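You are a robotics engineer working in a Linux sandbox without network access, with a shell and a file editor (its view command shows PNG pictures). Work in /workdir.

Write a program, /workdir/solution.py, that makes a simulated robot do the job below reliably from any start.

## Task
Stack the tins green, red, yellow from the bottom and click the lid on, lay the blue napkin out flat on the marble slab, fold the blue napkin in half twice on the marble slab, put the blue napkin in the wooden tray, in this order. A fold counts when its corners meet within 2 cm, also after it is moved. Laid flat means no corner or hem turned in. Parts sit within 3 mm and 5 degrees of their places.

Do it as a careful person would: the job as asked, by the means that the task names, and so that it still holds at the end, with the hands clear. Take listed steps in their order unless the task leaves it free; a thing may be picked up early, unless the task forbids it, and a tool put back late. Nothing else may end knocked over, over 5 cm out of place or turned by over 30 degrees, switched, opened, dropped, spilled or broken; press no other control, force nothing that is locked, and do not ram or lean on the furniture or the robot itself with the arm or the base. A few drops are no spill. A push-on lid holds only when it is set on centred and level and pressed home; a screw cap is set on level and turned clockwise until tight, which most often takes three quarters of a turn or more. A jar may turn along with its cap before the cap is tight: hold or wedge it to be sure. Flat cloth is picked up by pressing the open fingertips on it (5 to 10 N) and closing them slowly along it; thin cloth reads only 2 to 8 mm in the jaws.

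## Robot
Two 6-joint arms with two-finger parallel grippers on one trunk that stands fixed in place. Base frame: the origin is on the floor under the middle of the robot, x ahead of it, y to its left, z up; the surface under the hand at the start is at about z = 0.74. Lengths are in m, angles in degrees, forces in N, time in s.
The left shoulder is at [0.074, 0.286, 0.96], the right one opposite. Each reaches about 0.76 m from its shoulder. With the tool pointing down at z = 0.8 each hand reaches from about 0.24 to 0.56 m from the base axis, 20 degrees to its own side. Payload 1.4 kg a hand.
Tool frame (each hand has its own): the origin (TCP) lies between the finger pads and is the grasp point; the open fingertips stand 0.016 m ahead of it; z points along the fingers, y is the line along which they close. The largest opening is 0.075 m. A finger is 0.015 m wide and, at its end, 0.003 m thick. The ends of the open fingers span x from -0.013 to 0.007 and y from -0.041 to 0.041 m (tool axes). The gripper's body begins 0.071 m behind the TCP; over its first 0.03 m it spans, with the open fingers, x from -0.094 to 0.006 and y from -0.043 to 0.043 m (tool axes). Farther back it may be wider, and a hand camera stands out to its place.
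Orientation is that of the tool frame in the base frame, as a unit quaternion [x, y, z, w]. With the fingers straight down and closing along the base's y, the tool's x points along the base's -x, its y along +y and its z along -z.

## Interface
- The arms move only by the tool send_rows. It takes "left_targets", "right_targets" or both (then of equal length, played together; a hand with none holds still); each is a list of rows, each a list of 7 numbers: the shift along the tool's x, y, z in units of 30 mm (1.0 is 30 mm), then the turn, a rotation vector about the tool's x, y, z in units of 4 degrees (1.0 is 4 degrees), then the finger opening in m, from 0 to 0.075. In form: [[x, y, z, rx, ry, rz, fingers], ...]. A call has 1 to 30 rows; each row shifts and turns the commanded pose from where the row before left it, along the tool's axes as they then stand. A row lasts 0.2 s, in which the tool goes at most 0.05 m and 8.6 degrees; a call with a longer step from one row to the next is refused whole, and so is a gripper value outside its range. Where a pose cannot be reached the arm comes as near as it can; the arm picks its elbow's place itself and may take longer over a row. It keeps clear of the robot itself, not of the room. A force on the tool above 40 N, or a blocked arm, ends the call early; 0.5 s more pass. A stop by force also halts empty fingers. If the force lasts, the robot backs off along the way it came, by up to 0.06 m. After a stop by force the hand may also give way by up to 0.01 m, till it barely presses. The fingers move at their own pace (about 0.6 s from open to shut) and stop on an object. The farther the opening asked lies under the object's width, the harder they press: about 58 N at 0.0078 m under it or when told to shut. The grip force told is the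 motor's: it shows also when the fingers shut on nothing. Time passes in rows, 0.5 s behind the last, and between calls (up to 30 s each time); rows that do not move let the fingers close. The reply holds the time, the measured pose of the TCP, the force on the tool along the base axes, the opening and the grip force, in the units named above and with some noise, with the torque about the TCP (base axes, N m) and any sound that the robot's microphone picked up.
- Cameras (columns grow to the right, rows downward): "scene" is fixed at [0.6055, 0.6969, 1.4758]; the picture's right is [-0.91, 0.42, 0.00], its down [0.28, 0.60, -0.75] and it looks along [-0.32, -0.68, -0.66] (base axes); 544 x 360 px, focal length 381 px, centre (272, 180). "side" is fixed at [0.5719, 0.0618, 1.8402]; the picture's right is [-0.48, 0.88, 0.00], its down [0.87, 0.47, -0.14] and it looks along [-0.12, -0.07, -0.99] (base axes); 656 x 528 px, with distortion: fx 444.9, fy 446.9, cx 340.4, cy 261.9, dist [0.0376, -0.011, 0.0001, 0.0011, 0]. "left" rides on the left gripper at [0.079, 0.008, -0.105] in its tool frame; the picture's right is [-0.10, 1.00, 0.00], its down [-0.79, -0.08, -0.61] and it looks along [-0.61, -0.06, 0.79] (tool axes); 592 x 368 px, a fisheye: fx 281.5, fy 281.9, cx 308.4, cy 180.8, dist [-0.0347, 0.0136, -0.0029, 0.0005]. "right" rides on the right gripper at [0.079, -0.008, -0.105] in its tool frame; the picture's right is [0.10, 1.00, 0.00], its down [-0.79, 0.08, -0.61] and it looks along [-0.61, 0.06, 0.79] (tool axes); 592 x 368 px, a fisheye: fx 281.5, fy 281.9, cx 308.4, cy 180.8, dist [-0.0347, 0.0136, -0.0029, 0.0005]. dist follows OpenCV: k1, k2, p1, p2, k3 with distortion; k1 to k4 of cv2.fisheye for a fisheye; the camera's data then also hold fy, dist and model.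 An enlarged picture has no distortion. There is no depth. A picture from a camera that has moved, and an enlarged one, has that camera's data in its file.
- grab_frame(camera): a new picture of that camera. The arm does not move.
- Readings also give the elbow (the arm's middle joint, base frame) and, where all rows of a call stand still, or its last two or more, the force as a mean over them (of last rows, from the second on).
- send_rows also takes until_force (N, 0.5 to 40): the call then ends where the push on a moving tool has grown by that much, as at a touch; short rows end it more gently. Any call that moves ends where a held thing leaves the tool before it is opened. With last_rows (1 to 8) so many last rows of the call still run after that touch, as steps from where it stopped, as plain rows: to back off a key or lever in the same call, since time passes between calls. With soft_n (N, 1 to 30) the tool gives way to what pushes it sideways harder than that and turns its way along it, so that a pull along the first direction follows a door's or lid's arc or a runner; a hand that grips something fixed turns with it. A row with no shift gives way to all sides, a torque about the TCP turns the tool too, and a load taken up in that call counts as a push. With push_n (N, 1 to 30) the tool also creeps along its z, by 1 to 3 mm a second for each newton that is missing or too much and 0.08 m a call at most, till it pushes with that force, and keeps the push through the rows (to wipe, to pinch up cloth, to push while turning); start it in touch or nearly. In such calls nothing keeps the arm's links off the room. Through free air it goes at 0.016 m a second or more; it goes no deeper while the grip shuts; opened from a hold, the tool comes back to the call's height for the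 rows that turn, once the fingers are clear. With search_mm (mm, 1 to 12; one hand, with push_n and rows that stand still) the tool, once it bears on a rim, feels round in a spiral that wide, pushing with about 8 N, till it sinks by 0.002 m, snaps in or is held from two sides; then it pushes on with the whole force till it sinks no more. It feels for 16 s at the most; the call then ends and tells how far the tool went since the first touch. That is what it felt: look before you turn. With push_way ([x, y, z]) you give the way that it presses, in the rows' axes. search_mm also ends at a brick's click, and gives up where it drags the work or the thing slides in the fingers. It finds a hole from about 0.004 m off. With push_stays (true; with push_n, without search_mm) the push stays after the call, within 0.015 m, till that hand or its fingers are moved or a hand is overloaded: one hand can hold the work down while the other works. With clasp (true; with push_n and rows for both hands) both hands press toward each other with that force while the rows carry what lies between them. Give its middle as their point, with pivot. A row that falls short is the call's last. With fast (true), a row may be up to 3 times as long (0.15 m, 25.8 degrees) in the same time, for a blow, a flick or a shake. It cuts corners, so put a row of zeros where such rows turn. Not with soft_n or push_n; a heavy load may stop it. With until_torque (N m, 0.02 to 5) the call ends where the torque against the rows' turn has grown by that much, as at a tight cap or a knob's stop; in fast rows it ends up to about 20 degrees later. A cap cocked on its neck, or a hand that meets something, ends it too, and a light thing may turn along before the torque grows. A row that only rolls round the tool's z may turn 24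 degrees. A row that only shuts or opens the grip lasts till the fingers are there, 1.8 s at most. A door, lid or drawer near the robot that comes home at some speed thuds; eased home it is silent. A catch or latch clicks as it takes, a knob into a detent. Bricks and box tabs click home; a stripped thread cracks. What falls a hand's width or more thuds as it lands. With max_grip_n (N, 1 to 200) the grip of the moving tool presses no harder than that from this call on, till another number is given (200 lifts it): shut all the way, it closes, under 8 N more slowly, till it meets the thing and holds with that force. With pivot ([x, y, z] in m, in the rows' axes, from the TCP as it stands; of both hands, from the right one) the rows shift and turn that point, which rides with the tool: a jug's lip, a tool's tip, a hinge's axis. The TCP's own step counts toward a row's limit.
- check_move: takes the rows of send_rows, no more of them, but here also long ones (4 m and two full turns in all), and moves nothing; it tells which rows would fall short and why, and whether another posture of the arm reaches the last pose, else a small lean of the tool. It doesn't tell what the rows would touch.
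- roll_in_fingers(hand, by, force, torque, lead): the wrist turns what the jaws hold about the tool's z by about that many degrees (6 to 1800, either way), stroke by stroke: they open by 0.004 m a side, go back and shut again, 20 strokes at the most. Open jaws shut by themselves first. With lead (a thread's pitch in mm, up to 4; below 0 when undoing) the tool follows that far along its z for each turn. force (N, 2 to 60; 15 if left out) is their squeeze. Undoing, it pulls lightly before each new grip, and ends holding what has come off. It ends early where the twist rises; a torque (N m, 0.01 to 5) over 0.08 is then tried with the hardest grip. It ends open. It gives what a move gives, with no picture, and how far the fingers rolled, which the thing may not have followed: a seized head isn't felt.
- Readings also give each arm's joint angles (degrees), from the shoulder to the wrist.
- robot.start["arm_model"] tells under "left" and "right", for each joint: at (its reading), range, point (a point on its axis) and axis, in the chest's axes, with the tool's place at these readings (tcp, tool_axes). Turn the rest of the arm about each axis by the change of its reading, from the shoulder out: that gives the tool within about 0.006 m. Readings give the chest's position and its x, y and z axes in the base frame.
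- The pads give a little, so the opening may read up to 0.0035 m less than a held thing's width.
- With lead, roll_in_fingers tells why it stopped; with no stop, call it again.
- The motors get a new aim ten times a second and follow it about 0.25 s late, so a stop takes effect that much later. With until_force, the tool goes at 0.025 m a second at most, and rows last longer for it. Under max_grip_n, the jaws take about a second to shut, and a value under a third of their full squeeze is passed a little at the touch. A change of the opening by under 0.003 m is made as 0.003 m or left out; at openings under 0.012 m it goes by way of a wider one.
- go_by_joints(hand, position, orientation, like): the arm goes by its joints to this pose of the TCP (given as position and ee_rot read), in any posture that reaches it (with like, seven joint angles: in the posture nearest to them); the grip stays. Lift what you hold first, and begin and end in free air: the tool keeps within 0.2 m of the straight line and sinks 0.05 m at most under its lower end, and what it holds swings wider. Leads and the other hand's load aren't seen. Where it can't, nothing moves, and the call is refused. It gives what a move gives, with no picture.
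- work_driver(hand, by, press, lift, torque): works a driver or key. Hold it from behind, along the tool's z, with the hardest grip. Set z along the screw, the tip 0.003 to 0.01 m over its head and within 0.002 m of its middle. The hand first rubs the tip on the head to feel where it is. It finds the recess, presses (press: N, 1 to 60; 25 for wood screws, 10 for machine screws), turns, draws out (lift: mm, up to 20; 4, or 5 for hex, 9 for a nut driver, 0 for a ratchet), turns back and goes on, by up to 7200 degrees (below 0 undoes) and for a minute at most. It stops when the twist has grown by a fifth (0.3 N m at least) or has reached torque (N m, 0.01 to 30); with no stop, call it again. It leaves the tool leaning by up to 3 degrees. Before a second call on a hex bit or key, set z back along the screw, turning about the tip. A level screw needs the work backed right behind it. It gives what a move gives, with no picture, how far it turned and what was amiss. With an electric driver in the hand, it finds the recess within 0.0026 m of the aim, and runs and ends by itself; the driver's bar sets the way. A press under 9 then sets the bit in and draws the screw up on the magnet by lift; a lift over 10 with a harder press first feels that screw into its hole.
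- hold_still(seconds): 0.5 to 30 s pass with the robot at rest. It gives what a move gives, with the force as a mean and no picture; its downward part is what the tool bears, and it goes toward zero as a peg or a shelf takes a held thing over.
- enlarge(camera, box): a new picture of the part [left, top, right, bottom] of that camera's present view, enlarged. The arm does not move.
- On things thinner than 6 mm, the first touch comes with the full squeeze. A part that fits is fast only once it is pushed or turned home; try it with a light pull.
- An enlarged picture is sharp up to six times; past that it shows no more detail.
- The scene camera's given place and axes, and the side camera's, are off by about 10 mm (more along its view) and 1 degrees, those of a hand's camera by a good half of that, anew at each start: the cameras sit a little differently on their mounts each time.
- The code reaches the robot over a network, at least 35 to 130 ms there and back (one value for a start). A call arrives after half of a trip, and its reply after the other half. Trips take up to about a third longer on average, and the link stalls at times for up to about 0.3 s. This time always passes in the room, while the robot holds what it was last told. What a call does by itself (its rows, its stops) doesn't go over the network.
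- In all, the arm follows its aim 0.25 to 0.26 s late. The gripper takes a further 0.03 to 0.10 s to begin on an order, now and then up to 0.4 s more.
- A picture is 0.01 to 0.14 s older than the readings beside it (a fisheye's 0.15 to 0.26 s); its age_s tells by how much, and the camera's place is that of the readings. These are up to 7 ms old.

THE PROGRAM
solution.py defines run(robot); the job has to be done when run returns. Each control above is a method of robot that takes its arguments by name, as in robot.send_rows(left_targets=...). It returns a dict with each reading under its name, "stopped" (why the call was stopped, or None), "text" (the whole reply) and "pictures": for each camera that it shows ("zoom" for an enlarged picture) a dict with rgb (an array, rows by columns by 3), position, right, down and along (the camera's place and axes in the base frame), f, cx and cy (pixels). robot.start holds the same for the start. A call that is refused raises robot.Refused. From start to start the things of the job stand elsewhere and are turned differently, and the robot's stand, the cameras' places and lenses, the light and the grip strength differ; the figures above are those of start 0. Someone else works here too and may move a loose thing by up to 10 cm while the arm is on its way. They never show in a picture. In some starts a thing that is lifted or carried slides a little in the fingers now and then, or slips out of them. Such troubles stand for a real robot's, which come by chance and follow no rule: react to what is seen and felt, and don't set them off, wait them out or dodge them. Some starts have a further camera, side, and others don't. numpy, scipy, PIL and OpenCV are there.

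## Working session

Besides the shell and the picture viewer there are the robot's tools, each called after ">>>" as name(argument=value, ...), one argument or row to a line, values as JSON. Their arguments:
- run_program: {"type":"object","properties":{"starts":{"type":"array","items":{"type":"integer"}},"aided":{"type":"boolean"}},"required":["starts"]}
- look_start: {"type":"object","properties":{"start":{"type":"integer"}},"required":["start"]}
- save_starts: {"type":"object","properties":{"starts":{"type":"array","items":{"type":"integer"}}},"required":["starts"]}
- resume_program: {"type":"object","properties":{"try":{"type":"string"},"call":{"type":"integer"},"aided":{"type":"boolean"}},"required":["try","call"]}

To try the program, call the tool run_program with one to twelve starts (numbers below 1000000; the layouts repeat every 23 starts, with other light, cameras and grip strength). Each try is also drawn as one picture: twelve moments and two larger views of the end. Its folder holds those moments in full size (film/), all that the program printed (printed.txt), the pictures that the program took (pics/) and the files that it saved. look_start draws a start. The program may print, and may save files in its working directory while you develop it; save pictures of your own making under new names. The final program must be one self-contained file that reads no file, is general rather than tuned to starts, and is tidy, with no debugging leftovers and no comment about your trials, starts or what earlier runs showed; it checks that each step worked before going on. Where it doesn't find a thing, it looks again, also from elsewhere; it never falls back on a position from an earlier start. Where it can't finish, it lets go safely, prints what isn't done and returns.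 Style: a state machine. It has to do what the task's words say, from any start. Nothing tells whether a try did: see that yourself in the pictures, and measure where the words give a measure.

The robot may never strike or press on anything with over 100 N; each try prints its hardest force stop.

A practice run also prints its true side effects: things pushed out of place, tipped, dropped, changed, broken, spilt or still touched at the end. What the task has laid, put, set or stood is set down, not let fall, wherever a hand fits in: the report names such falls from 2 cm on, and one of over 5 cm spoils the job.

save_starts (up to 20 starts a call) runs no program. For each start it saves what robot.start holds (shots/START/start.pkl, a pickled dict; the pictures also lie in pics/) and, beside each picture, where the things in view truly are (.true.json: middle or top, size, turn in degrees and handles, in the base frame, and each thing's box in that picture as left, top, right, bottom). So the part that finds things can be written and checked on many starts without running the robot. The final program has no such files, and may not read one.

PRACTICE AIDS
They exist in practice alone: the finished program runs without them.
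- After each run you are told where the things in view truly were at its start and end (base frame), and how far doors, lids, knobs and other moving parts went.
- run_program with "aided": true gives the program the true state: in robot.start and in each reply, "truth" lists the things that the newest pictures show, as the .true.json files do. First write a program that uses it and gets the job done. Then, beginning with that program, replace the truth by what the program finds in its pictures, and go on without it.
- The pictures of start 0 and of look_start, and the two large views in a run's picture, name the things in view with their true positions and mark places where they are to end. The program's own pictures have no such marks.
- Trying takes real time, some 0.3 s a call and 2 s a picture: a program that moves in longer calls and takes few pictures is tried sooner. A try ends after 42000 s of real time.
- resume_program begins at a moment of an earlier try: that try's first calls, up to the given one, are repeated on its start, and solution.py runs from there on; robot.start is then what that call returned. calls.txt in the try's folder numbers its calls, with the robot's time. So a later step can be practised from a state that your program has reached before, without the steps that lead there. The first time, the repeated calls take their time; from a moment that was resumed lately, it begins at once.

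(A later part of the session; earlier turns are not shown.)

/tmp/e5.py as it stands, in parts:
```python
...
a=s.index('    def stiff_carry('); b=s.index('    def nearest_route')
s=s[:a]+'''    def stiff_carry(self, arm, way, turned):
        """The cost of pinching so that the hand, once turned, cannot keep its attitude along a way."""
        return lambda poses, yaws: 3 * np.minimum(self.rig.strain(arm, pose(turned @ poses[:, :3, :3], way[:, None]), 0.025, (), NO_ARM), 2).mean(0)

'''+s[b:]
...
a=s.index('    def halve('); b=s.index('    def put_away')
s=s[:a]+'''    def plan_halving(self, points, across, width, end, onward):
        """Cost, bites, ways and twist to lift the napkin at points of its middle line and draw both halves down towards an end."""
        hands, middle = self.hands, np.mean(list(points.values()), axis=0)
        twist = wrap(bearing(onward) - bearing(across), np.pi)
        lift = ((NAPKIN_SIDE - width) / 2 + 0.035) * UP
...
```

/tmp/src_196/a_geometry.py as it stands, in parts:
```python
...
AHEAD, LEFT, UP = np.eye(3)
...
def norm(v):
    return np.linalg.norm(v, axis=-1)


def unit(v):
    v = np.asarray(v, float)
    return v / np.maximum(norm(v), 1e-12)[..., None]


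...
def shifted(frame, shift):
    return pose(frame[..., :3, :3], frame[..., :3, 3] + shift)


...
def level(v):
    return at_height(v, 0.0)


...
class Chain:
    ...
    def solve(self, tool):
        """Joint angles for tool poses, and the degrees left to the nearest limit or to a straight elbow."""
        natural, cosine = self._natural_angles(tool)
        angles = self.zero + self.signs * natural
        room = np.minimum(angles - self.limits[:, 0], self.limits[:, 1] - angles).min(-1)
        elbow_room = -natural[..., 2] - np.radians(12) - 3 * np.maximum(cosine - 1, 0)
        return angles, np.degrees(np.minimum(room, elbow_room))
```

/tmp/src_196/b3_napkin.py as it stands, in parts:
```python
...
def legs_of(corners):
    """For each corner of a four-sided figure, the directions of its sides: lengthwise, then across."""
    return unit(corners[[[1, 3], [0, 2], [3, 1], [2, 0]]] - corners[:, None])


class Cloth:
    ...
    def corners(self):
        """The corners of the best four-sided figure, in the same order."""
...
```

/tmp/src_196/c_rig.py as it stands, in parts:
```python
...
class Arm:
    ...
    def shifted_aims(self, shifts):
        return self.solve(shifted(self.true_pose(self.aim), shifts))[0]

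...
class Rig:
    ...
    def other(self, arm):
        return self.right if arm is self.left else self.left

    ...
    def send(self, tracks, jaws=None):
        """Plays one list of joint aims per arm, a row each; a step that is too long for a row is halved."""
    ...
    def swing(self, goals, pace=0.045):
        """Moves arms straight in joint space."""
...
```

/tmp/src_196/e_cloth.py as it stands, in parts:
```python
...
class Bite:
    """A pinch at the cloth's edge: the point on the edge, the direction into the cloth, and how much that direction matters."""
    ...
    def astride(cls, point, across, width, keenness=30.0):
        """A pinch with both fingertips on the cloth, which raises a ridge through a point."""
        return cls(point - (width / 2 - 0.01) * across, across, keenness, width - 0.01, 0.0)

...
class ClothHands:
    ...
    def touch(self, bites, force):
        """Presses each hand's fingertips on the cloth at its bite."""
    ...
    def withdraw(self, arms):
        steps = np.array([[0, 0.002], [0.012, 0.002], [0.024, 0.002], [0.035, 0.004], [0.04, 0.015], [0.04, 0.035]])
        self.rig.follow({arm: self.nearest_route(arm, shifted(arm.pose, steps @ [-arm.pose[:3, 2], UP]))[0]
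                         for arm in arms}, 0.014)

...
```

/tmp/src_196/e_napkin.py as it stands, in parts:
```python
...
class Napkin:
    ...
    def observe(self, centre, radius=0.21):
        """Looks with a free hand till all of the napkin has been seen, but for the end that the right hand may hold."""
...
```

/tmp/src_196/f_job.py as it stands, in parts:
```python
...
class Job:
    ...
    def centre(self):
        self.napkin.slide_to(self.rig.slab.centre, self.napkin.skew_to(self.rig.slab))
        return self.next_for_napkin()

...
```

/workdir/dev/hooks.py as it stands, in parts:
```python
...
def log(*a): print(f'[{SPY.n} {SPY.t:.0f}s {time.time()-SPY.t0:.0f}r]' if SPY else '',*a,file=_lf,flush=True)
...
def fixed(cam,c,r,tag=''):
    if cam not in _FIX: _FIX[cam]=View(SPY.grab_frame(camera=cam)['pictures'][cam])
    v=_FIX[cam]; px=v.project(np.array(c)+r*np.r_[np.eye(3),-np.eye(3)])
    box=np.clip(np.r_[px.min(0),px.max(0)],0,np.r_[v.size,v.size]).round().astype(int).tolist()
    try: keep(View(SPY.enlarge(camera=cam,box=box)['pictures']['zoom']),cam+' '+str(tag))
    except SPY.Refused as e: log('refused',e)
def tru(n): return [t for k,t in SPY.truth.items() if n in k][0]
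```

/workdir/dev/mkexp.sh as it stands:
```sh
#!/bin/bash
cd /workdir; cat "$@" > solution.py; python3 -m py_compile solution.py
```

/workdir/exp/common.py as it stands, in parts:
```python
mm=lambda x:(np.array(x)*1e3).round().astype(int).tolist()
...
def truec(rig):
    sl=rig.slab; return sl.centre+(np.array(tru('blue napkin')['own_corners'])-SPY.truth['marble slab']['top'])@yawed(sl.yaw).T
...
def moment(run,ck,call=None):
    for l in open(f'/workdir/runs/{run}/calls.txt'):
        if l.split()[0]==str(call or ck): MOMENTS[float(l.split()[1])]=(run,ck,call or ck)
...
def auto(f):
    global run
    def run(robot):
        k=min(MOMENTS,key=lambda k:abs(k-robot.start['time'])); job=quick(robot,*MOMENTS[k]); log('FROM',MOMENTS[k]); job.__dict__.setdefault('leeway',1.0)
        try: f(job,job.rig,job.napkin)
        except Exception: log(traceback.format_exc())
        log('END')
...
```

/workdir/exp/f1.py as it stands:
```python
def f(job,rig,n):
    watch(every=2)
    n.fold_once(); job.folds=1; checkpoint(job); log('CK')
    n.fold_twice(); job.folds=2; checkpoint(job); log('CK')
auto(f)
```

```bash
cd /workdir && cat src/c_rig.py
```

```text
# ---------------------------------------------------------------- the arms

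# Balls that wrap the hand: x, y, z from the shut fingertips, the share of the opening that adds to y, and the radius.
HAND_BALLS = np.array([[x, side * y, z, side / 2, radius]
                       for x, y, z, radius in [(-0.003, 0.001, -0.012, 0.012), (-0.014, 0.003, -0.042, 0.021),
                                               (-0.015, 0.008, -0.078, 0.025), (-0.07, 0.008, -0.078, 0.025)]
                       for side in (-1, 1)] + [[0.083, 0, -0.128, 0, 0.025], [-0.044, 0, -0.11, 0, 0.05]])
ARM_RADII = np.r_[HAND_BALLS[:, 4], 0.045, 0.045, 0.05, 0.045, 0.045, 0.055, 0.045, 0.045, 0.055]
NO_ARM = np.zeros((len(ARM_RADII), 3))
OPEN_FINGERTIPS = np.array([[0.0064, -0.039, -0.001], [0.0064, 0.039, -0.001]])
FINGER_SHAPE = np.array([[0.009, -0.002, 0.002], [0.009, 0.006, 0.002], [-0.008, -0.002, 0.002],
                         [-0.06, -0.002, -0.085], [0.004, -0.002, -0.085], [0.004, 0.03, -0.085]])
PALM_SHAPE = np.array(list(itertools.product((-0.094, 0.008), (-0.046, 0.046), (-0.08, -0.117))))


def arms_apart(balls, others):
    squares = np.sum(balls ** 2, -1)[..., None] + np.sum(others ** 2, -1)[..., None, :] - 2 * balls @ np.swapaxes(others, -1, -2)
    return (np.sqrt(np.abs(squares)) - ARM_RADII[:, None] - ARM_RADII).min((-1, -2))


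class Arm:
    """One arm: its readings, what it was last told, and how its true pose differs from the read one."""

    # Spreads of the calibrated errors: joint zeros, sag per N m, the camera's mount and the arm's.
    SPREAD = np.r_[np.radians([0.6, 0.6, 0.6, 3, 2.5, 3]), np.radians([0.01, 0.04, 0.04, 0.3, 0.3, 0.3]),
                   [0.008] * 3, np.radians([0.5] * 3), [0.004] * 3, np.radians([0.3, 1.0, 0.1])]
    SAG = np.radians([0, 0.14, 0, 0.35, 0.7, 0])
    PLAY = np.radians(0.12)

    def __init__(self, name, start):
        self.name = name
        chest = pose(np.array(start["chest axes"]).T, start["chest position"])
        self.chain = Chain(start["arm_model"][name], chest)
        self.lens = View(start["pictures"][name])
        self.mount = inverse(self.chain.tool) @ self.lens.frame
        self.errors = np.zeros(len(self.SPREAD))
        self.play = np.zeros(6)
        self.balance = np.ones(3, np.float32)
        self.read(start)
        self.aim = self.angles
        self.jaw = self.opening

    def read(self, reply):
        axes = Rotation.from_quat(reply[self.name + "_ee_rot"]).as_matrix()
        self.angles = self.chain.solve(pose(axes, reply[self.name + "_position"] + TIP_AHEAD * axes[:, 2]))[0]
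        self.opening = float(np.clip(reply[self.name + "_opening"], 0, JAW_OPEN))
        self.posture = {key: [float(value) for value in reply[f"{self.name}_{reading}"]]
                        for key, reading in (("position", "position"), ("orientation", "ee_rot"), ("like", "joint angles"))}
        self.force = np.array(reply.get(self.name + "_mean force", reply[self.name + "_wrist_force"]))

    def _bend(self, angles, errors):
        """True minus read joint angles."""
        hand = self.chain.forward(angles) @ np.array([-0.04, 0, -0.12, 1])
        return errors[:6] + (self.SAG + errors[6:12]) * self.chain.torques(angles, hand[..., :3], -10 * UP)

    def _stand(self, errors):
        """How the whole arm is displaced; the readings are about right in the home posture."""
        home = self.chain.forward(self.chain.home + self._bend(self.chain.home, errors))
        return shifted(small_pose(errors[18:]), self.chain.tool[:3, 3]) @ pose(np.eye(3), -home[:3, 3])

    def true_pose(self, angles, errors=None, play=None):
        errors = self.errors if errors is None else errors
        bent = angles + self._bend(angles, errors) + (self.play if play is None else play)
        return self._stand(errors) @ self.chain.forward(bent)

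    def camera_in_hand(self, errors=None):
        errors = self.errors if errors is None else errors
        return self.mount @ small_pose(errors[12:18])

    def solve(self, target):
        """The joint readings at which the hand truly has a pose, and the degrees of room there."""
        angles, room = self.chain.solve(inverse(self._stand(self.errors)) @ target)
        angles = angles - self._bend(angles, self.errors) - self.play
        return angles, np.minimum(self.chain.solve(self.chain.forward(angles))[1], room + 2)

    @property
    def pose(self):
        return self.true_pose(self.angles)

    @property
    def tip(self):
        return self.pose[:3, 3]

    def shifted_aims(self, shifts):
        return self.solve(shifted(self.true_pose(self.aim), shifts))[0]

    def pushing(self, targets, force):
        """The aims with which the soft joints exert a force at the fingertips in these poses."""
        angles = self.solve(targets)[0]
        return angles + self.chain.torques(angles, targets[..., :3, 3], force) / JOINT_STIFFNESS

    def rows(self, track, openings):
        """The rows for send_rows that lead through a list of joint aims."""
        poses = self.chain.forward(track) @ pose(np.eye(3), -TIP_AHEAD * UP)
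        steps = inverse(poses[:-1]) @ poses[1:]
        return np.c_[steps[:, :3, 3] / 0.03, np.degrees(rotvec_of(steps[:, :3, :3])) / 4, np.broadcast_to(openings, len(steps))]

    def outward(self, point):
        return bearing(point - self.chain.foot)

    def distance(self, point):
        return norm(level(point - self.chain.foot))

    def balls(self, angles, opening=None):
        """The middles of balls with ARM_RADII that wrap the arm, from the fingertips to the shoulder."""
        points, axes = self.chain.joints(angles)
        shoulder, elbow, knuckle, wrist = np.moveaxis(points[..., 1:5, :], -2, 0)
        motor = wrist - 0.06 * self.chain.signs[4] * axes[..., 4, :]
        limbs = np.stack([motor, wrist, *np.linspace(knuckle, elbow, 4), *np.linspace(elbow, shoulder, 4)[1:]], -2)
        hand = HAND_BALLS[:, :3] + HAND_BALLS[:, 3:4] * [0, self.opening if opening is None else opening, 0]
        return np.concatenate([apply(self.true_pose(angles), hand), limbs], -2)


class Rig:
    """Both arms with their cameras, and what they have to keep clear of."""

    def __init__(self, robot):
        self.robot = robot
        self.arms = self.left, self.right = [Arm(name, robot.start) for name in HANDS]
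        self.slab, self.tray = None, None
        self.posts = {"mast": (2 * UP, 0.04)}
        self.sounds = ""
        self.random = np.random.default_rng(0)

    def other(self, arm):
        return self.right if arm is self.left else self.left

    def nearer(self, point):
        return min(self.arms, key=lambda arm: arm.distance(point))

    @property
    def table(self):
        return TABLE_HEIGHT if self.slab is None else self.slab.centre[2] - SLAB_THICKNESS

    def on_surface(self, points):
        heights = SLAB_THICKNESS * (self.slab.beyond(level(points)) < 0)
        if self.tray is not None:
            beyond = self.tray.beyond(level(points))
            heights = np.select([beyond < -TRAY_WALL, beyond < 0], [TRAY_FLOOR, TRAY_HEIGHT], heights)
        return at_height(points, self.table + heights)

    # ------------------------------------------------------------ keeping clear

    def clearance(self, arm, angles, opening=JAW_OPEN, ignore=(), other_balls=None):
        """The least distance of the arm from the table, the robot and the upright things in posts."""
        balls, other = arm.balls(angles, opening), self.other(arm)
        others = other.balls(other.angles) if other_balls is None else other_balls
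        hand, both_radii = slice(len(HAND_BALLS)), ARM_RADII[:, None] + ARM_RADII
        past_trunk = np.where(LEFT, np.abs(balls), balls) - np.abs(arm.chain.foot) - [0.11, 0.12, -0.05]
        gaps = [(balls[..., 4:, 2] - ARM_RADII[4:]).min(-1) - self.table - TRAY_HEIGHT + 0.004,
                arms_apart(balls, others),
                (norm(balls[..., hand, None, :] - balls[..., None, -3:, :]) - both_radii[hand, -3:]).min((-1, -2)) - 0.015,
                (norm(np.maximum(past_trunk, 0)) - ARM_RADII)[..., :-3].min(-1)]
        for name, (top, radius) in self.posts.items():
            if name not in ignore:
                beside, above = norm(level(balls - top)) - radius, balls[..., 2] - top[2]
                gaps.append((np.hypot(np.maximum(beside, 0), np.maximum(above, 0)) - ARM_RADII).min(-1))
        return np.min(gaps, axis=0)

    def strain(self, arm, targets, opening, ignore=(), other_balls=None):
        """A cost for poses: small in easy reach, infinite out of reach or too close to something."""
        angles, room = arm.solve(targets)
        clear = self.clearance(arm, angles, opening, ignore, other_balls)
        cost = np.maximum(12 - room, 0) / 12 + np.maximum(0.025 - clear, 0) / 0.025
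        return np.where((room > 2) & (clear > 0.004), cost, np.inf)

    @staticmethod
    def cheapest_route(arm, options, costs, start):
        """Picks one pose from each row of options so that costs and joint travel are least; returns poses and cost."""
        totals, previous, choices = np.zeros(1), arm.solve(start)[0][None], []
        for angles, cost in zip(arm.solve(options)[0], costs):
            ways = totals + 10 * cdist(angles, previous, "sqeuclidean")
            totals, previous = ways.min(1) + cost, angles
            choices.append(ways.argmin(1))
        picks = [totals.argmin()]
        for choice in choices[:0:-1]:
            picks.insert(0, choice[picks[0]])
        return options[np.arange(len(options)), picks], totals.min()

    # ------------------------------------------------------------ moving

    def note(self, reply):
        for arm in self.arms:
            arm.read(reply)
        self.sounds += " ".join(line for line in reply["text"].splitlines() if line.startswith("heard"))

    def wait(self, seconds=0.5):
        self.note(self.robot.hold_still(seconds=seconds))

    def send(self, tracks, jaws=None):
        """Plays one list of joint aims per arm, a row each; a step that is too long for a row is halved."""
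        tracks = {arm: np.array([arm.aim, *track]) for arm, track in tracks.items()}
        rows = {arm: arm.rows(track, (jaws or {}).get(arm, arm.jaw)) for arm, track in tracks.items()}
        too_long = np.any([(norm(steps[:, :3]) > 1.63) | (norm(steps[:, 3:6]) > 2.1) for steps in rows.values()], axis=0)
        if too_long.any():
            long = np.flatnonzero(too_long)
            return self.send({arm: np.insert(track[1:], long, (track[long] + track[long + 1]) / 2, 0) for arm, track in tracks.items()},
                             {arm: np.repeat(steps[:, 6], 1 + too_long) for arm, steps in rows.items()})
        for first in range(0, len(too_long), 30):
            reply = self.robot.send_rows(**{arm.name + "_targets": rows[arm][first:first + 30].tolist() for arm in rows})
            self.note(reply)
            for arm, track in tracks.items():
                arm.aim, arm.jaw = track[:first + 31][-1], rows[arm][:first + 30][-1, 6]
            if reply["stopped"] or "out of reach" in reply["text"]:
                for arm in tracks:
                    self.relax(arm)
            if reply["stopped"]:
                raise Setback(reply["stopped"])

    def relax(self, arm):
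        """Aims an arm at where it is, so that the aim from which rows count is known again."""
        arm.aim = arm.angles
        with contextlib.suppress(self.robot.Refused):
            self.note(self.robot.go_by_joints(hand=arm.name, **arm.posture))

    def swing(self, goals, pace=0.045):
        """Moves arms straight in joint space."""
        count = 1
        while True:
            tracks = {arm: np.linspace(arm.aim, goal, count + 1) for arm, goal in goals.items()}
            steps = [gap(arm.chain.forward(track[:-1]), arm.chain.forward(track[1:])) for arm, track in tracks.items()]
            excess = max(max(way.max() / pace, angle.max() / 8) for way, angle in steps)
            if excess <= 1:
                return self.send({arm: track[1:] for arm, track in tracks.items()})
            count = int(np.ceil(count * excess))

    def follow(self, routes, pace=0.03):
        """Moves hands together along straight lines through lists of poses; pace is in metres a row."""
        routes = {arm: np.array([arm.true_pose(arm.aim), *route]) for arm, route in routes.items()}
        needs = [np.maximum(way / pace, angle / 7) for way, angle in (gap(r[:-1], r[1:]) for r in routes.values())]
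        counts = np.maximum(np.ceil(np.max(needs, axis=0)), 1).astype(int)
        tracks = {}
        for arm, route in routes.items():
            poses = np.concatenate([blend(a, b, np.arange(1, n + 1) / n) for a, b, n in zip(route, route[1:], counts)])
            angles, room = arm.solve(poses)
            if room.min() < -12:
                raise Setback(f"the {arm.name} arm cannot follow its way")
            tracks[arm] = np.clip(angles, *arm.chain.limits.T)
        self.send(tracks)

    def go(self, arm, target, pace=0.03):
        self.follow({arm: [target]}, pace)

    def travel(self, arm, target, opening=JAW_OPEN):
        """Takes an empty hand to a pose, by a detour if something is in the way."""
        goal, widest = arm.solve(target)[0], max(opening, arm.opening)
        arm.jaw = opening
        need = min(0.025, self.clearance(arm, np.array([arm.angles, goal]), widest).min() - 0.003)
        if self.clearance(arm, np.linspace(arm.angles, goal, 25), widest).min() < need:
            middle = (arm.angles + goal) / 2
            vias = middle + self.random.normal(size=(200, 6)) * np.linspace(0.1, 0.6, 200)[:, None]
            vias, room = arm.chain.solve(arm.chain.forward(vias))
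            vias = vias[room > 3]
            ways = np.concatenate([np.linspace(arm.angles, vias, 14), np.linspace(vias, goal, 14)])
            clear = self.clearance(arm, ways, widest).min(0)
            if clear.max() < min(need, 0.003):
                raise Setback(f"no free way for the {arm.name} arm")
            self.swing({arm: vias[np.argmax(np.minimum(clear, need) - 0.002 * norm(vias - middle))]})
        self.swing({arm: goal})

    def settle(self, targets, within=0.001, tries=8):
        """Nudges the aims until the joints' friction and sag no longer keep the hands off their poses."""
        for _ in range(tries):
            aims = {}
            for arm, target in targets.items():
                way, angle = gap(arm.pose, target)
                if way > within or angle > 1.0:
                    aims[arm] = arm.aim + np.clip(arm.solve(target)[0] - arm.angles, -0.03, 0.03)
            if not aims:
                break
            self.swing(aims)

    def press(self, forces, rows=2, air=0.0):
        """Goes through a gap of air, then shifts the aims so that the soft joints add these forces at the fingertips."""
        tracks = {}
        for arm, force in forces.items():
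            touch = arm.shifted_aims(air * unit(force))
            tracks[arm] = np.linspace(touch, touch + arm.chain.torques(arm.angles, arm.tip, force) / JOINT_STIFFNESS, rows + 1)
        self.send(tracks)

    def set_jaws(self, openings):
        self.send({arm: [arm.aim] for arm in openings}, openings)

    def rest_pose(self, arm):
        side = np.sign(arm.chain.foot[1])
        return hand_pose(at_height(arm.chain.foot + 0.27 * heading(0.7 * side), 1.03), 0.7 * side, 0.4)

    def rest(self, arm):
        if gap(arm.pose, self.rest_pose(arm))[0] > 0.03:
            self.travel(arm, self.rest_pose(arm))

    # ------------------------------------------------------------ looking

    def sight(self, arm, poses, points):
        """Which points the camera would see, past its open fingers and the other arm, from hand poses."""
        cameras = poses @ arm.camera_in_hand()
        local = apply(inverse(cameras), points)
        across, down = np.moveaxis(local[..., :2] / np.maximum(local[..., 2:], 1e-3), -1, 0)
        past_fingers = (down < -0.16 + 0.7 * np.clip(np.abs(across) - 0.35, 0, 0.6)) | ((np.abs(across) < 0.18) & (down < 0.2))
        other = self.other(arm)
        eyes = cameras[..., None, :3, 3]
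        balls = other.balls(other.angles) - eyes
        rays = unit(points - eyes)
        along = np.maximum(rays @ np.swapaxes(balls, -1, -2), 0)
        past_arm = (norm(balls)[..., None, :] ** 2 - along ** 2 > ARM_RADII ** 2)[..., 2:].all(-1)
        return past_fingers & past_arm & (np.abs(across) < 1.0) & (down > -1.05)

    def lookouts(self, arm, middle, heights, count=6000):
        """Reachable, clear hand poses around a point, and their joint angles."""
        random = self.random.uniform
        swing = arm.outward(middle) + random(-0.7, 0.7, count)
        tips = at_height(arm.chain.foot + random(0.15, 0.62, (count, 1)) * heading(swing), self.table + random(*heights, count))
        poses = hand_pose(tips, swing + random(-1.8, 1.8, count), random(0, 0.9, count), swing + random(-1.2, 1.2, count))
        poses = poses[(arm.chain.solve(poses)[1] > 7) & (tips[:, 0] > 0.24) & (np.abs(swing) < 1.2)]
        angles = arm.solve(poses)[0]
        clear = self.clearance(arm, angles) > 0.03
        return poses[clear], angles[clear]

    def go_look(self, arm, points, steepness=1.0, away_from=None):
        """Takes an open hand to where its camera sees the points at about that sine of slope, and returns the view."""
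        poses, angles = self.lookouts(arm, points.mean(0), (0.14, 0.45))
        eyes = (poses @ arm.camera_in_hand())[:, :3, 3]
        score = (4 * self.sight(arm, poses, points).mean(1) - 2 * np.abs(unit(eyes[:, None] - points)[..., 2] - steepness).mean(1)
                 - 0.05 * np.abs(angles - arm.angles).max(1))
        if away_from is not None:
            score += 3 * np.minimum(norm(eyes - away_from), 0.2)
        best = np.argsort(-score)[:30]
        direct = self.clearance(arm, np.linspace(arm.angles, angles[best], 12)[2:]).min(0) > 0.025
        for choice in best[np.argsort(-score[best] - 0.3 * direct)][::10]:
            with contextlib.suppress(Setback):
                self.travel(arm, poses[choice])
                return self.look(arm, points)
        raise Setback(f"the {arm.name} arm cannot get to where it would see")

    def snapshot(self, arm, points):
        """An enlarged picture from a hand's camera that takes in the points, with the robot masked out."""
        self.wait()
        lens = arm.lens
        lens.frame = arm.pose @ arm.camera_in_hand()
        pixels = np.clip(lens.project(points), [60, 0], lens.size - [60, 0])
        low = np.minimum(pixels.min(0), lens.size - 100)
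        box = np.r_[low, np.maximum(pixels.max(0), low + [100, 40])]
        view = View(self.robot.enlarge(camera=arm.name, box=[int(v) for v in box])["pictures"]["zoom"], arm.balance)
        view.frame = lens.frame
        view.cover(apply(arm.pose, PALM_SHAPE))
        for side in (-1, 1):
            view.cover(apply(arm.pose, (FINGER_SHAPE + [0, arm.opening / 2, 0]) * [1, side, 1]))
        other = self.other(arm)
        for middle, radius in zip(other.balls(other.angles), ARM_RADII):
            view.cover(middle + ring(0, radius) @ turn_onto(UP, middle - view.eye).T)
        return view

    def register(self, arm, view, spread, doubts):
        """Corrects a view's pose, and the arm's play with it, by the slab's edges; returns those edges."""
        def camera(play):
            return arm.true_pose(arm.angles, play=play) @ arm.camera_in_hand()

        for doubt in doubts:
            edges = slab_edges(view, self.slab, doubt)
            arm.play = least_squares(lambda play: np.r_[edge_misfit(camera(play), edges, self.slab), play / spread],
                                     np.zeros(6), loss="soft_l1", x_scale=0.01).x
            view.frame = camera(arm.play)
        return edges

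    def look(self, arm, points):
        arm.play = np.zeros(6)
        view = self.snapshot(arm, points)
        self.register(arm, view, Arm.PLAY, [0.02])
        return view

    # ------------------------------------------------------------ calibrating

    def locate_slab(self):
        """Finds the slab roughly, from the hands' present places or else from others."""
        for swing in (None, 0.0, -0.6, 0.6):
            if swing is not None:
                self.swing({arm: arm.solve(hand_pose(at_height(arm.chain.foot + 0.27 * heading(swing), 1.0), swing, 0.25))[0]
                            for arm in self.arms})
            cameras = HANDS + ("scene",)
            views = [View(self.robot.grab_frame(camera=name)["pictures"][name]) for name in cameras]
            score, slab = max((find_slab(view) for view in views), key=lambda found: found[0])
            if score > 0.45:
                self.slab = slab
                return
        raise Setback("the marble slab is not in sight")

    def measure_fingertips(self, arm):
        """Holds the open fingers in front of the slab and returns the rays to their tips."""
        poses, angles = self.lookouts(arm, self.slab.centre, (0.12, 0.2))
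        eyes = (poses @ arm.camera_in_hand())[:, None, :3, 3]
        rays = unit(apply(poses, OPEN_FINGERTIPS) - eyes)
        behind = eyes + rays * (self.slab.centre[2] - eyes[..., 2:]) / np.minimum(rays[..., 2:], -0.01)
        order = np.argsort(self.slab.beyond(behind).max(1) + 0.02 * np.abs(angles - arm.angles).max(1))
        for choice in order[:40:10]:
            self.travel(arm, poses[choice])
            tips = apply(arm.pose, OPEN_FINGERTIPS)
            view = self.snapshot(arm, apply(arm.pose, ring(0, 0.058)))
            rays = find_fingertips(view, view.project(tips))
            if rays is not None:
                return rays
        raise Setback(f"the {arm.name} fingertips cannot be made out")

    def sight_slab(self, arm, count=10):
        """Views the slab from postures that differ much; returns joint angles, view and edge rays for each."""
        outline = self.slab.outline(8)
        poses, angles = self.lookouts(arm, self.slab.centre, (0.12, 0.35))
        seen = self.sight(arm, poses, outline).mean(1)
        good = seen >= min(0.6, np.percentile(seen, 90))
        poses, angles, chosen = poses[good], angles[good], [seen[good].argmax()]
        weights = np.array([2, 2, 1.5, 2, 2, 0.7])
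        while len(chosen) < count:
            chosen.append(norm((angles[:, None] - angles[chosen]) * weights).min(1).argmax())
        sightings = []
        while chosen:
            nearest = min(chosen, key=lambda i: np.abs(angles[i] - arm.angles).max())
            chosen.remove(nearest)
            self.travel(arm, poses[nearest])
            view = self.snapshot(arm, Square(self.slab.centre, self.slab.yaw, SLAB_SIDE + 0.08).outline(4))
            edges = self.register(arm, view, 0.06, [0.13, 0.05, 0.012])
            arm.play = np.zeros(6)
            if len(set(edges[:, 0])) >= 3:
                sightings.append((arm.angles, view, edges))
        if len(sightings) < 6:
            raise Setback(f"the {arm.name} camera saw too little of the slab")
        return list(zip(*sightings))

    def calibrate(self):
        """Fits both arms' errors and the slab's place to views of the slab and of the fingertips."""
        angles, views, edges, tips = {}, {}, {}, {}
        for arm in self.arms:
            self.rest(self.other(arm))
            angles[arm], views[arm], edges[arm] = self.sight_slab(arm)
            tips[arm] = self.measure_fingertips(arm)
        spread = np.r_[0.05, 0.05, 0.003, 0.1, Arm.SPREAD, Arm.SPREAD]

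        def unpack(values):
            values = values * spread
            slab = Square(self.slab.centre + values[:3], self.slab.yaw + values[3], SLAB_SIDE)
            return slab, dict(zip(self.arms, values[4:].reshape(2, -1)))

        def cameras(arm, errors):
            return arm.true_pose(np.array(angles[arm]), errors[arm]) @ arm.camera_in_hand(errors[arm])

        def misfit(values):
            slab, errors = unpack(values)
            parts = [values]
            for arm in self.arms:
                rays = unit(apply(inverse(arm.camera_in_hand(errors[arm])), OPEN_FINGERTIPS))
                parts.append((rays - tips[arm]).ravel() / 0.002)
                parts += [edge_misfit(camera, seen, slab) / 2 for camera, seen in zip(cameras(arm, errors), edges[arm])]
            return np.concatenate(parts)

        values = np.zeros(len(spread))
        for doubt in (0.015, 0.006, 0.004):
            values = least_squares(misfit, values, loss="soft_l1", max_nfev=25, ftol=1e-4).x
            slab, errors = unpack(values)
            for arm in self.arms:
                for view, camera in zip(views[arm], cameras(arm, errors)):
                    view.frame = camera
                edges[arm] = [slab_edges(view, slab, doubt) for view in views[arm]]
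        if np.median(np.abs(misfit(values))) > 0.7 or min(sum(map(len, edges[arm])) for arm in self.arms) < 500:
            raise Setback("the views of the slab do not agree")
        self.slab = slab
        for arm in self.arms:
            arm.errors = errors[arm]
            arm.balance = arm.balance * white_balance(views[arm], slab)
```

```bash
cd /workdir && cat dev/x.sh dev/hooks.py dev/jobhooks.py dev/clothhooks.py dev/l.sh dev/f1.py
```

```text
#!/bin/bash
cd /workdir; dev/mkexp.sh src/*.py dev/hooks.py dev/jobhooks.py dev/clothhooks.py "$@"


# ================================================================ DEV HOOKS
import pickle, time, os, traceback, copy
np.set_printoptions(precision=4, suppress=True, linewidth=180)
_lf = open('log.txt', 'a') if '/runs/' in os.getcwd() else None
class Spy:
    def __init__(s, robot, n=0):
        s._r=robot; s.n=n; s.start=robot.start; s.Refused=robot.Refused; s.truth={}; s.t=robot.start.get('time',0); s.see(robot.start); s.t0=time.time(); print(time.strftime('%H:%M:%S'),file=_lf)
    def see(s,r):
        for t in r.get('truth') or []: s.truth[t['name']]=t
        s.t=r.get('time',s.t); s.last=r
    def __getattr__(s, name):
        f=getattr(s._r,name)
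        def call(**k):
            s.n+=1
            try: r=f(**k)
            except s.Refused as e: log('  REFUSED',name,e); raise
            s.see(r)
            extra=[l for l in r['text'].splitlines() if not l.startswith(('time','left_','right_','chest','taken','stops so far')) and 'f, cx' not in l and 'joints allow' not in l]
            if extra or r['stopped']: log('  REPLY',name,r['stopped'],extra,r.get('left_joint angles'),r.get('right_joint angles'))
            return r
        return call
SPY=None; SHOTS=[]
def log(*a): print(f'[{SPY.n} {SPY.t:.0f}s {time.time()-SPY.t0:.0f}r]' if SPY else '',*a,file=_lf,flush=True)
def keep(view,tag='',**k):
    v=copy.copy(view); v.rgb=view.rgb.clip(0,255).astype(np.uint8)
    os.makedirs('v',exist_ok=True); pickle.dump(dict(view=v.__dict__,tag=tag,n=SPY.n,truth=copy.deepcopy(SPY.truth),**k),open(f'v/{SPY.n:04d}.pkl','wb'))
def _wrap(cls,name,after):
    f=getattr(cls,name)
    def g(self,*a,**k):
        r=f(self,*a,**k); after(self,r,*a,**k); return r
    setattr(cls,name,g)
_keep=lambda rig,v,arm,*a,**k: keep(v,arm.name,hand=arm.pose,opening=arm.opening,slab=rig.slab.__dict__)
_wrap(Rig,'snapshot',_keep); _wrap(Rig,'look',_keep)
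_FIX={}
def fixed(cam,c,r,tag=''):
    if cam not in _FIX: _FIX[cam]=View(SPY.grab_frame(camera=cam)['pictures'][cam])
    v=_FIX[cam]; px=v.project(np.array(c)+r*np.r_[np.eye(3),-np.eye(3)])
    box=np.clip(np.r_[px.min(0),px.max(0)],0,np.r_[v.size,v.size]).round().astype(int).tolist()
    try: keep(View(SPY.enlarge(camera=cam,box=box)['pictures']['zoom']),cam+' '+str(tag))
    except SPY.Refused as e: log('refused',e)
def tru(n): return [t for k,t in SPY.truth.items() if n in k][0]
def rel(a,b):
    try: return ((np.array(tru(a)['centre'])-tru(b)['centre'])*1e3).round(1),tru(a)['tilt']
    except Exception: return ''
def _cg(t,v): h=t.held; log('  grip',t.load,(t.grip[:3,3]*1e3).round(1),'tilt',np.degrees(h[:2,2]).round(1),'open',t.carrier.opening)
_wrap(Tiffin,'check_grip',_cg)
_wrap(Tiffin,'plan',lambda t,r,n:log('PLAN',n,r[0].name,r[2]))
_wrap(Tiffin,'aim_at_stack',lambda t,r:log('  aimed',rel(t.load,t.stack[-1]),((t.held[:3,3]-t.places[t.stack[-1]])*1e3).round(1)))
_wrap(Tiffin,'refind',lambda t,r,a,n:log('  refind',n,r[:3,3],np.degrees(r[:2,2]).round(1)))
Job.report=lambda j,e:log('SETBACK',j.state,repr(e),[f.name for f in traceback.extract_tb(e.__traceback__) if f.name!='g'][1:])
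def checkpoint(job):
    r=job.rig.robot; job.rig.robot=None; os.makedirs('ck',exist_ok=True)
    class P(pickle.Pickler):
        def persistent_id(s,o): return o.__name__ if isinstance(o,type) and globals().get(o.__name__) is o and o.__module__==Job.__module__ else None
    with open(f'ck/{SPY.n:04d}.pkl','wb') as f: P(f).dump((job,SPY.truth))
    job.rig.robot=r
def restore(robot,run,n):
    global SPY
    class U(pickle.Unpickler):
        def persistent_load(s,name): return globals()[name]
    job,truth=U(open(f'/workdir/runs/{run}/ck/{n:04d}.pkl','rb')).load()
    SPY=job.rig.robot=Spy(robot,n); SPY.truth={**truth,**SPY.truth}
    return job
_wrap(Job,'step',lambda j,r:(log('STATE ->',j.state),checkpoint(j)))
RESUME=None
def main(job): job.run()
def run(robot):
    global SPY
    if RESUME: job=restore(robot,*RESUME)
    else: SPY=Spy(robot); job=Job(SPY)
    try: main(job)
    except Exception: log(traceback.format_exc())
    log('END')
def quick(robot,run,n,base=0):
    job=restore(robot,run,n); SPY.n=base
    job.__dict__.setdefault('layings',1); job.__dict__.setdefault('remedies',0); job.napkin.__dict__.pop('lane',None); job.rig.__dict__.setdefault('tray',getattr(job.napkin,'tray',None)); job.folds=job.folds or 0; job.napkin.__dict__.setdefault('spine',heading(2.6)); job.napkin.hands.misses=0; JOB[0]=job
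    for a in job.rig.arms: a.read(robot.start); a.aim=a.angles; a.jaw=a.opening if a.opening>0.008 else 0.0
    return job
def nap(tag=''):
    t=tru('blue napkin'); c=np.array(t['own_corners']); log('NAP',tag,(c*1e3).round().astype(int).tolist(),'open',t['lies_open'],'top',t['top_z'],'jaws',[round(SPY.last[h+'_opening']*1e3,1) for h in HANDS if h+'_opening' in SPY.last]); return c
def desc(p): return f"yaw {np.degrees(bearing(-(turn_onto(p[:3, 2], -UP) @ p[:3, 0]))):.0f} z {p[:3,2].round(2)}"
def close_up(rig,arm,r=0.06): rig.snapshot(arm,ring(arm.tip,r))
def script(f,*ck):
    global run
    def run(robot):
        job=quick(robot,*ck)
        try: f(job,job.rig,ClothHands(job.rig))
        except Exception: log(traceback.format_exc())
        log('END')
LASTN={}
def _ci(c,r,plan,views): LASTN['views']=list(views)
_wrap(Cloth,'__init__',_ci)
def _dump():
    os.makedirs('n',exist_ok=True); pickle.dump(LASTN['d'],open(f"n/{LASTN['d']['n']:04d}.pkl",'wb'))
def _obs(n,r,centre,*a):
    c=n.cloth; im=np.zeros(c.plan.points.shape,np.uint8)
    for v in LASTN['views'][::-1]:
        s=v.shows(c.plan.points); im[s]=v.sample(c.plan.points).clip(0,255)[s]
    t=SPY.truth.get('blue napkin'); sl=n.rig.slab; tc=None
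    if t: tc=sl.centre+(np.array(t['own_corners'])-SPY.truth['marble slab']['top'])@yawed(sl.yaw).T
    who=[f.name for f in traceback.extract_stack() if f.name not in('g','_obs')][-1]
    LASTN['d']=dict(n=SPY.n,who=who,im=cv2.imencode('.png',im)[1],centre=c.plan.points.mean((0,1)),c=c.centre,outline=c.outline,hem=c.near_hem(),true=tc,open=t and t['lies_open'],bites=[],slab=sl.__dict__); _dump()
    log('  seen',who,len(LASTN['views']),'share',round(c.share,2),'hem',norm(np.diff(c.near_hem(),axis=0)).round(3),'open',t and t['lies_open'])
_wrap(Napkin,'observe',_obs)
_pinch=ClothHands.pinch
def _pn(h,bites,*a):
    if 'd' in LASTN: LASTN['d']['bites']+=[(b.edge,b.inward) for b in bites.values()]; _dump()
    try: _pinch(h,bites,*a)
    finally: log('  drawn',[(a.name,round(a.opening*1e3,1),mm(a.tip-b.middle),desc(a.pose)) for a,b in bites.items()])
ClothHands.pinch=_pn
_gather=ClothHands.gather
def _gn(h,bites,*a):
    try: _gather(h,bites,*a)
    finally: log('  drawn',[(a.name,round(a.opening*1e3,1),mm(a.tip-b.middle),desc(a.pose)) for a,b in bites.items()])
ClothHands.gather=_gn
FILM=False
_follow=Rig.follow
def _fo(rig,routes,pace=0.03):
    r=np.array(list(routes.values())[0])
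    if FILM and traceback.extract_stack()[-2].name=='carry' and r[:,2,3].max()>1.0:
        j=r[:,2,3].argmax()+1; _follow(rig,{a:q[:j] for a,q in routes.items()},pace)
        fixed('scene',np.mean([a.tip for a in routes],0)-0.16*UP,0.21,'hang'); routes={a:q[j:] for a,q in routes.items()}
    _follow(rig,routes,pace)
Rig.follow=_fo
Cloth.__getstate__=lambda c:{**c.__dict__,'views':[]}
Plan.__getstate__=lambda p:{**p.__dict__,'points':p.points.astype(np.float32)}
def _shape(j,r,*a):
    c=j.napkin.cloth
    try:
        co=c.corners; sides=np.roll(co,-1,0)-co; m=lambda x:(np.array(x)*1e3).round().astype(int).tolist()
        s=['sides',m(norm(sides)),'cg',m(c.gaps(co)),'eg',m(c.gaps((co+np.linspace(0.1,.9,12)[:,None,None]*sides).reshape(-1,3)).max())]
        if 'blue napkin' in SPY.truth: tc=np.array(tru('blue napkin')['own_corners']); s+=['true',m(norm(np.roll(tc,-1,0)-tc)),m(norm(tc[:2]-tc[2:])),tru('blue napkin')['lies_open']]
        log('  SHAPE',j.state,'->',r,*s)
        if j.folds and 'blue napkin' in SPY.truth: nap()
    except Exception as e: log('  SHAPE',e)
_wrap(Job,'next_for_napkin',_shape)
def _sw(s,r,views,guess,legs,reach,margin):
    e=''
    if 'blue napkin' in SPY.truth: c=truec(JOB[0].rig); d=c-r[0]; e=mm(d[norm(d)<0.06])
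    log('  swatch','top' if not margin else 'low','shift',mm(r[0]-guess)[:2],'fit',round(r[1],2),'true-found',e)
_wrap(Swatch,'find',_sw)
JOB=[None]
_step=Job.step
def _st(j): JOB[0]=j; _step(j)
Job.step=_st
LIMIT=2400
def _lim(j,r):
    if time.time()-SPY.t0>LIMIT and not j.folds: raise TimeoutError('dev limit')
_wrap(Job,'step',_lim)
#!/bin/bash
grep -h -v -E "NAP|SHAPE|FROM|^[0-9:]*$" /workdir/runs/$1*/log.txt | cut -c1-${3:-190} | head -${2:-24}
from r import *
for d in sorted(sum([glob.glob(f'/workdir/runs/{r}*') for r in sys.argv[1].split(',')],[])):
    for r in recs(d):
        c=r['true']
        if r['tag']=='before fold_once':
            order=cdist(r['est'],c).argmin(1); b=c[order]; e=r['est']; top=r['top']; n0=r['n']
        if r['tag']=='after fold_once':
            c=c[order]; sh=lambda q:(np.linalg.norm((q[2]-q[0])[:2])-np.linalg.norm((q[3]-q[1])[:2]))/2**.5
            print(d[-2:],n0,'shear',mm(sh(b)),mm(sh(e)),'z',mm(b[:,2]-0.751),'top',mm(top-0.75),'|',mm(c[1]-c[0]),mm(c[2]-c[3]),'top',mm(r['top']-0.75),'est',mm(r['r']),'sides',mm(np.linalg.norm(np.roll(r['est'],-1,0)-r['est'],axis=1)))
```

```bash
cd /workdir/dev && python3 f1.py 155 | cut -c1-170; cat r.py; cat v.py vv.py
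```

```text
46 505 shear -8 -8 z [1, 0, 0, 0] top 11 | [-14, -8, 2] [-7, -13, -1] top 14 est 19 sides [153, 323, 156, 311]
46 964 shear -16 -12 z [0, 4, 0, 4] top 17 | [12, -38, 10] [2, -7, 1] top 22 est 22 sides [162, 310, 149, 323]
48 362 shear -4 -4 z [-1, -1, 7, -1] top 12 | [1, 5, 0] [-17, 12, 9] top 13 est 16 sides [158, 313, 151, 321]
48 480 shear 1 -3 z [-1, 8, 5, -1] top 10 | [4, 7, 8] [-10, 9, 3] top 22 est 14 sides [158, 316, 143, 317]
48 696 shear 19 7 z [1, 12, 5, 23] top 25 | [-8, 21, 11] [-5, 27, 18] top 20 est 21 sides [150, 338, 163, 314]
48 820 shear -20 -18 z [-1, 8, 1, -1] top 16 | [-9, -11, 3] [-15, -8, -9] top 24 est 23 sides [151, 315, 146, 316]
50 338 shear -15 -17 z [0, 2, 0, 3] top 14 | [-4, -11, 4] [-4, -11, 1] top 22 est 9 sides [151, 327, 143, 323]
50 550 shear -8 -9 z [7, 12, 2, 0] top 14 | [-6, 0, 13] [-18, 4, -8] top 15 est 19 sides [153, 309, 161, 320]
50 730 shear 11 4 z [0, 5, 7, 0] top 12 | [-1, 15, 2] [-14, 20, 2] top 13 est 24 sides [162, 326, 155, 317]
53 403 shear -16 -15 z [6, -1, -1, -1] top 14 | [8, -39, 0] [-12, -12, -13] top 15 est 28 sides [160, 311, 149, 311]
53 700 shear -13 -1 z [-1, -1, 7, -1] top 14 | [15, -13, -10] [-23, -18, 8] top 24 est 13 sides [146, 313, 154, 313]
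55 426 shear 6 7 z [-1, 4, -1, -1] top 14 | [0, 2, 3] [1, 4, 0] top 12 est 9 sides [153, 316, 153, 320]
55 556 shear -4 -5 z [1, 3, -1, 1] top 14 | [2, 1, 3] [4, -5, 0] top 14 est 10 sides [143, 316, 145, 317]
55 848 shear 18 9 z [-1, 24, -1, 2] top 26 | [1, 13, 11] [-4, 9, 0] top 23 est 7 sides [154, 319, 151, 312]
56 397 shear 1 -4 z [3, -1, -1, -1] top 15 | [-4, 2, 2] [-3, 3, -1] top 18 est 8 sides [152, 312, 154, 317]
56 590 shear -6 2 z [3, 6, 12, -1] top 14 | [20, 6, -5] [32, 0, 11] top 27 est 11 sides [140, 320, 157, 311]
56 735 shear 1 1 z [-1, -1, 4, -1] top 13 | [15, 9, -10] [18, 4, -7] top 22 est 15 sides [132, 322, 150, 326]
56 994 shear -8 -14 z [6, 14, 13, -1] top 16 | [-29, 1, 16] [16, -7, 21] top 22 est 21 sides [160, 315, 145, 319]
57 336 shear 8 -2 z [0, 18, 1, 0] top 19 | [-2, 16, 19] [0, 0, 1] top 20 est 9 sides [155, 316, 158, 318]
57 625 shear -15 -11 z [6, 0, 0, 10] top 14 | [-15, -31, -10] [6, -24, 0] top 30 est 19 sides [139, 328, 127, 319]
57 907 shear -18 -9 z [10, 8, 14, 0] top 15 | [2, -4, 19] [-9, -13, 15] top 20 est 11 sides [157, 327, 157, 317]
59 363 shear -2 -4 z [4, 0, 0, 0] top 8 | [17, 9, 0] [-1, 11, 1] top 22 est 11 sides [151, 326, 158, 316]
59 725 shear 6 0 z [6, 0, 0, 0] top 15 | [2, 15, 3] [-9, 22, -12] top 18 est 15 sides [163, 320, 152, 317]
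64 496 shear 7 5 z [1, 0, 0, 0] top 16 | [-5, 8, 1] [20, 16, -7] top 18 est 16 sides [156, 306, 157, 317]
64 878 shear -26 -17 z [7, 2, 16, 0] top 17 | [1, -16, -2] [2, -33, 18] top 21 est 29 sides [155, 329, 136, 317]
import sys,glob,pickle,os
import numpy as np
from scipy.spatial.distance import cdist
def recs(d):
    out=[]
    if os.path.exists(d+'/rec.pkl'):
        f=open(d+'/rec.pkl','rb')
        while True:
            try: out.append(pickle.load(f))
            except EOFError: break
    return out
mm=lambda x:(np.array(x)*1e3).round().astype(int).tolist()
if __name__=='__main__':
  for d in sorted(sum([glob.glob(f'/workdir/runs/{r}*') for r in sys.argv[1].split(',')],[])):
    print(os.path.basename(d)); order=None
    for r in recs(d):
        c=r['true']
        if r['tag']=='before fold_once': order=cdist(r['est'],c).argmin(1)
        if order is not None: c=c[order]
        if r['tag']=='find' or (len(sys.argv)>2 and not any(t in r['tag'] for t in sys.argv[2].split(','))): continue
        D=cdist(c,c)
        if D.max()<0.1: print(f"  {r['n']} {r['tag']:18s} max {mm(D.max())}/{mm(cdist(c[:,:2],c[:,:2]).max())}",*[mm(np.r_[(p-c[0])[:2],p[2]-c[:,2].min()]) for p in c[1:]],'top',mm(r['top']-0.75),'est',r.get('r') and mm(r['r']))
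        elif r['tag'] in('after fold_once',): print(f"  {r['n']} {r['tag']:18s}",mm(c[1]-c[0]),mm(c[2]-c[3]),'top',mm(r['top']-0.75),'est',mm(r['r']))
#!/usr/bin/env python3
# v.py run lo hi [cols size tagfilter]
from lib import *
a=sys.argv[1:]
os.system("rm -f /workdir/view/v.png"); vs=views(a[0],int(a[1]),int(a[2])); cols=int(a[3]) if len(a)>3 else 4; sz=int(a[4]) if len(a)>4 else 400
if len(a)>5: vs=[d for d in vs if any(t in d['tag'] for t in a[5].split(','))]
vs=list({d['n']:d for d in vs}.values())[-16:]; print(len(vs)); save('v',montage([label(u8(d['v'].rgb),f"{d['n']} {d['tag']}") for d in vs],cols,sz,sz))
#!/usr/bin/env python3
# vv.py runs(comma) slice cols size [tags]
from lib import *
a=sys.argv[1:]; os.system("rm -f /workdir/view/v.png"); ims=[]
for r in sorted(sum([glob.glob(f'/workdir/runs/{x}')+glob.glob(f'/workdir/runs/{x}_*') for x in a[0].split(',')],[])):
    r=os.path.basename(r); fs=sorted(glob.glob(rundir(r)+'/v/*.pkl'))[-int(os.environ.get('LAST',60)):]
    vs=[d for d in map(lv,fs) if len(a)<5 or any(t in d['tag'] for t in a[4].split(','))]
    ims+=[label(cv2.resize(u8(d['v'].rgb),None,fx=int(a[3])/max(d['v'].size),fy=int(a[3])/max(d['v'].size),interpolation=cv2.INTER_AREA),f"{r.replace('_start','/')} {d['n']} {d['tag']}") for d in eval(f'vs[{a[1]}]')]
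print(len(ims)); save('v',montage(ims,int(a[2]),int(a[3]),max(i.shape[0] for i in ims)))
```

```bash
cd /workdir && cat > exp/k.py <<'EOF'
moment('099_start15',295)
def stat(n,tag):
    rig=n.rig; n.observe(n.cloth.centre,0.23); c=truec(rig); c=c[cdist(n.cloth.corners,c).argmin(1)]
    log('NOTE',tag,'sides',mm(norm(level(np.roll(c,-1,0)-c))),'diag',mm(norm(level(c[2:]-c[:2]))),'z',mm(c[:,2]-rig.slab.centre[2]),'top',mm(tru('blue napkin')['top_z']-0.75),'open',tru('blue napkin')['lies_open'],'share',round(n.cloth.share,3))
    fixed('scene',n.cloth.centre,0.16,tag)
def iron(n,ir,il,force=6,pull=0.015,inset=0.03):
    rig,hands=n.rig,n.hands; corners=n.cloth.corners; L=legs_of(corners)
    P={rig.right:corners[ir]+inset*L[ir].sum(0),rig.left:corners[il]+inset*L[il].sum(0)}
    out={arm:unit(level(P[arm]-P[rig.other(arm)])) for arm in P}
    hands.touch({arm:Bite.astride(P[arm],np.cross(out[arm],UP),0.025,1.0) for arm in P},force)
    rig.send({arm:arm.shifted_aims(np.linspace(0,pull,7)[1:,None]*out[arm]) for arm in P})
    log('NOTE pulled',[mm((arm.tip-P[arm])@out[arm]) for arm in P],[a.force for a in P]); fixed('scene',n.cloth.centre,0.16,'pulled'); log('top',mm(tru('blue napkin')['top_z']-0.75))
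    rig.swing({arm: arm.solve(shifted(arm.pose, 0.002 * UP))[0] for arm in P}, 0.015)
    hands.withdraw(P)
def f(job,rig,n):
    stat(n,'start'); iron(n,0,2); stat(n,'d02'); iron(n,1,3); stat(n,'d13'); iron(n,0,3); stat(n,'near')
auto(f)
EOF
dev/x.sh exp/common.py exp/k.py
```

```text
(no output)
```

>>> resume_program(
  try="099_start15",
  call=295,
  aided=true,
)

```text
start 15: the program ran to its end; ended at 447 s after 29 calls; force stops 0; side effects: none; picture: runs/199_start15/film.png
truly, at the start (base frame, m): green tiffin tin middle [0.295, 0.54, 0.763], turned -90.0 degrees; red tiffin tin middle [0.307, 0.056, 0.763], turned -113.0 degrees; yellow tiffin tin middle [0.277, 0.66, 0.763], turned 119.0 degrees; tiffin lid middle [0.272, -0.083, 0.754], turned 131.0 degrees; blue napkin middle [0.556, 0.024, 0.76], its own corners [[0.559, 0.053, 0.741], [0.631, -0.002, 0.742], [0.59, 0.061, 0.778], [0.464, 0.024, 0.741]], 21% lying open; marble slab top [0.41, 0.29, 0.75], turned -90.0 degrees; lunch tray top [0.468, 0.6, 0.745], turned -89.0 degrees; wooden tray middle [0.468, 0.6, 0.751], turned -89.0 degrees
truly, at the end (base frame, m): green tiffin tin middle [0.295, 0.54, 0.763], turned -90.0 degrees; red tiffin tin middle [0.295, 0.541, 0.803], turned -43.0 degrees; yellow tiffin tin middle [0.295, 0.542, 0.843], turned 121.0 degrees; tiffin lid middle [0.295, 0.542, 0.874], turned -148.0 degrees; blue napkin middle [0.403, 0.289, 0.751], its own corners [[0.241, 0.438, 0.751], [0.552, 0.45, 0.751], [0.567, 0.147, 0.751], [0.256, 0.127, 0.751]], 97% lying open; marble slab top [0.41, 0.29, 0.75], turned -90.0 degrees; lunch tray top [0.468, 0.6, 0.745], turned -89.0 degrees; wooden tray middle [0.468, 0.6, 0.751], turned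 -89.0 degrees
```

```bash
cd /workdir && dev/l.sh 199 30; cd dev; python3 v.py 199_start15 0 999 4 480 scene
```

```text
[301 405s 6r]   seen stat 2 share 1.02 hem [0.317] open 0.96
[301 405s 6r] NOTE start sides [307, 300, 313, 314] diag [435, 437] z [1, 1, 1, 1] top 9 open 0.96 share 1.018
[312 423s 22r] NOTE pulled [0, 5] [array([1.9, 4.8, 5.5]), array([-13.9,  -6.2,   7.3])]
[313 423s 23r] top 9
[322 443s 38r]   seen stat 2 share 1.03 hem [0.314] open 0.97
[322 443s 38r] NOTE d02 sides [312, 303, 311, 311] diag [438, 437] z [1, 1, 1, 1] top 9 open 0.97 share 1.029
[324 447s 40r] Traceback (most recent call last):
  File "solution.py", line 2411, in run
    try: f(job,job.rig,job.napkin)
         ~^^^^^^^^^^^^^^^^^^^^^^^^
  File "solution.py", line 2456, in f
    stat(n,'start'); iron(n,0,2); stat(n,'d02'); iron(n,1,3); stat(n,'d13'); iron(n,0,3); stat(n,'near')
                                                 ~~~~^^^^^^^
  File "solution.py", line 2450, in iron
    hands.touch({arm:Bite.astride(P[arm],np.cross(out[arm],UP),0.025,1.0) for arm in P},force)
    ~~~~~~~~~~~^^^^^^^^^^^^^^^^^^^^^^^^^^^^^^^^^^^^^^^^^^^^^^^^^^^^^^^^^^^^^^^^^^^^^^^^^^^^^^^
  File "solution.py", line 1577, in touch
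    raise Setback("the napkin cannot be reached there")
<run_path>.Setback: the napkin cannot be reached there
[324 447s 40r] END
3
```

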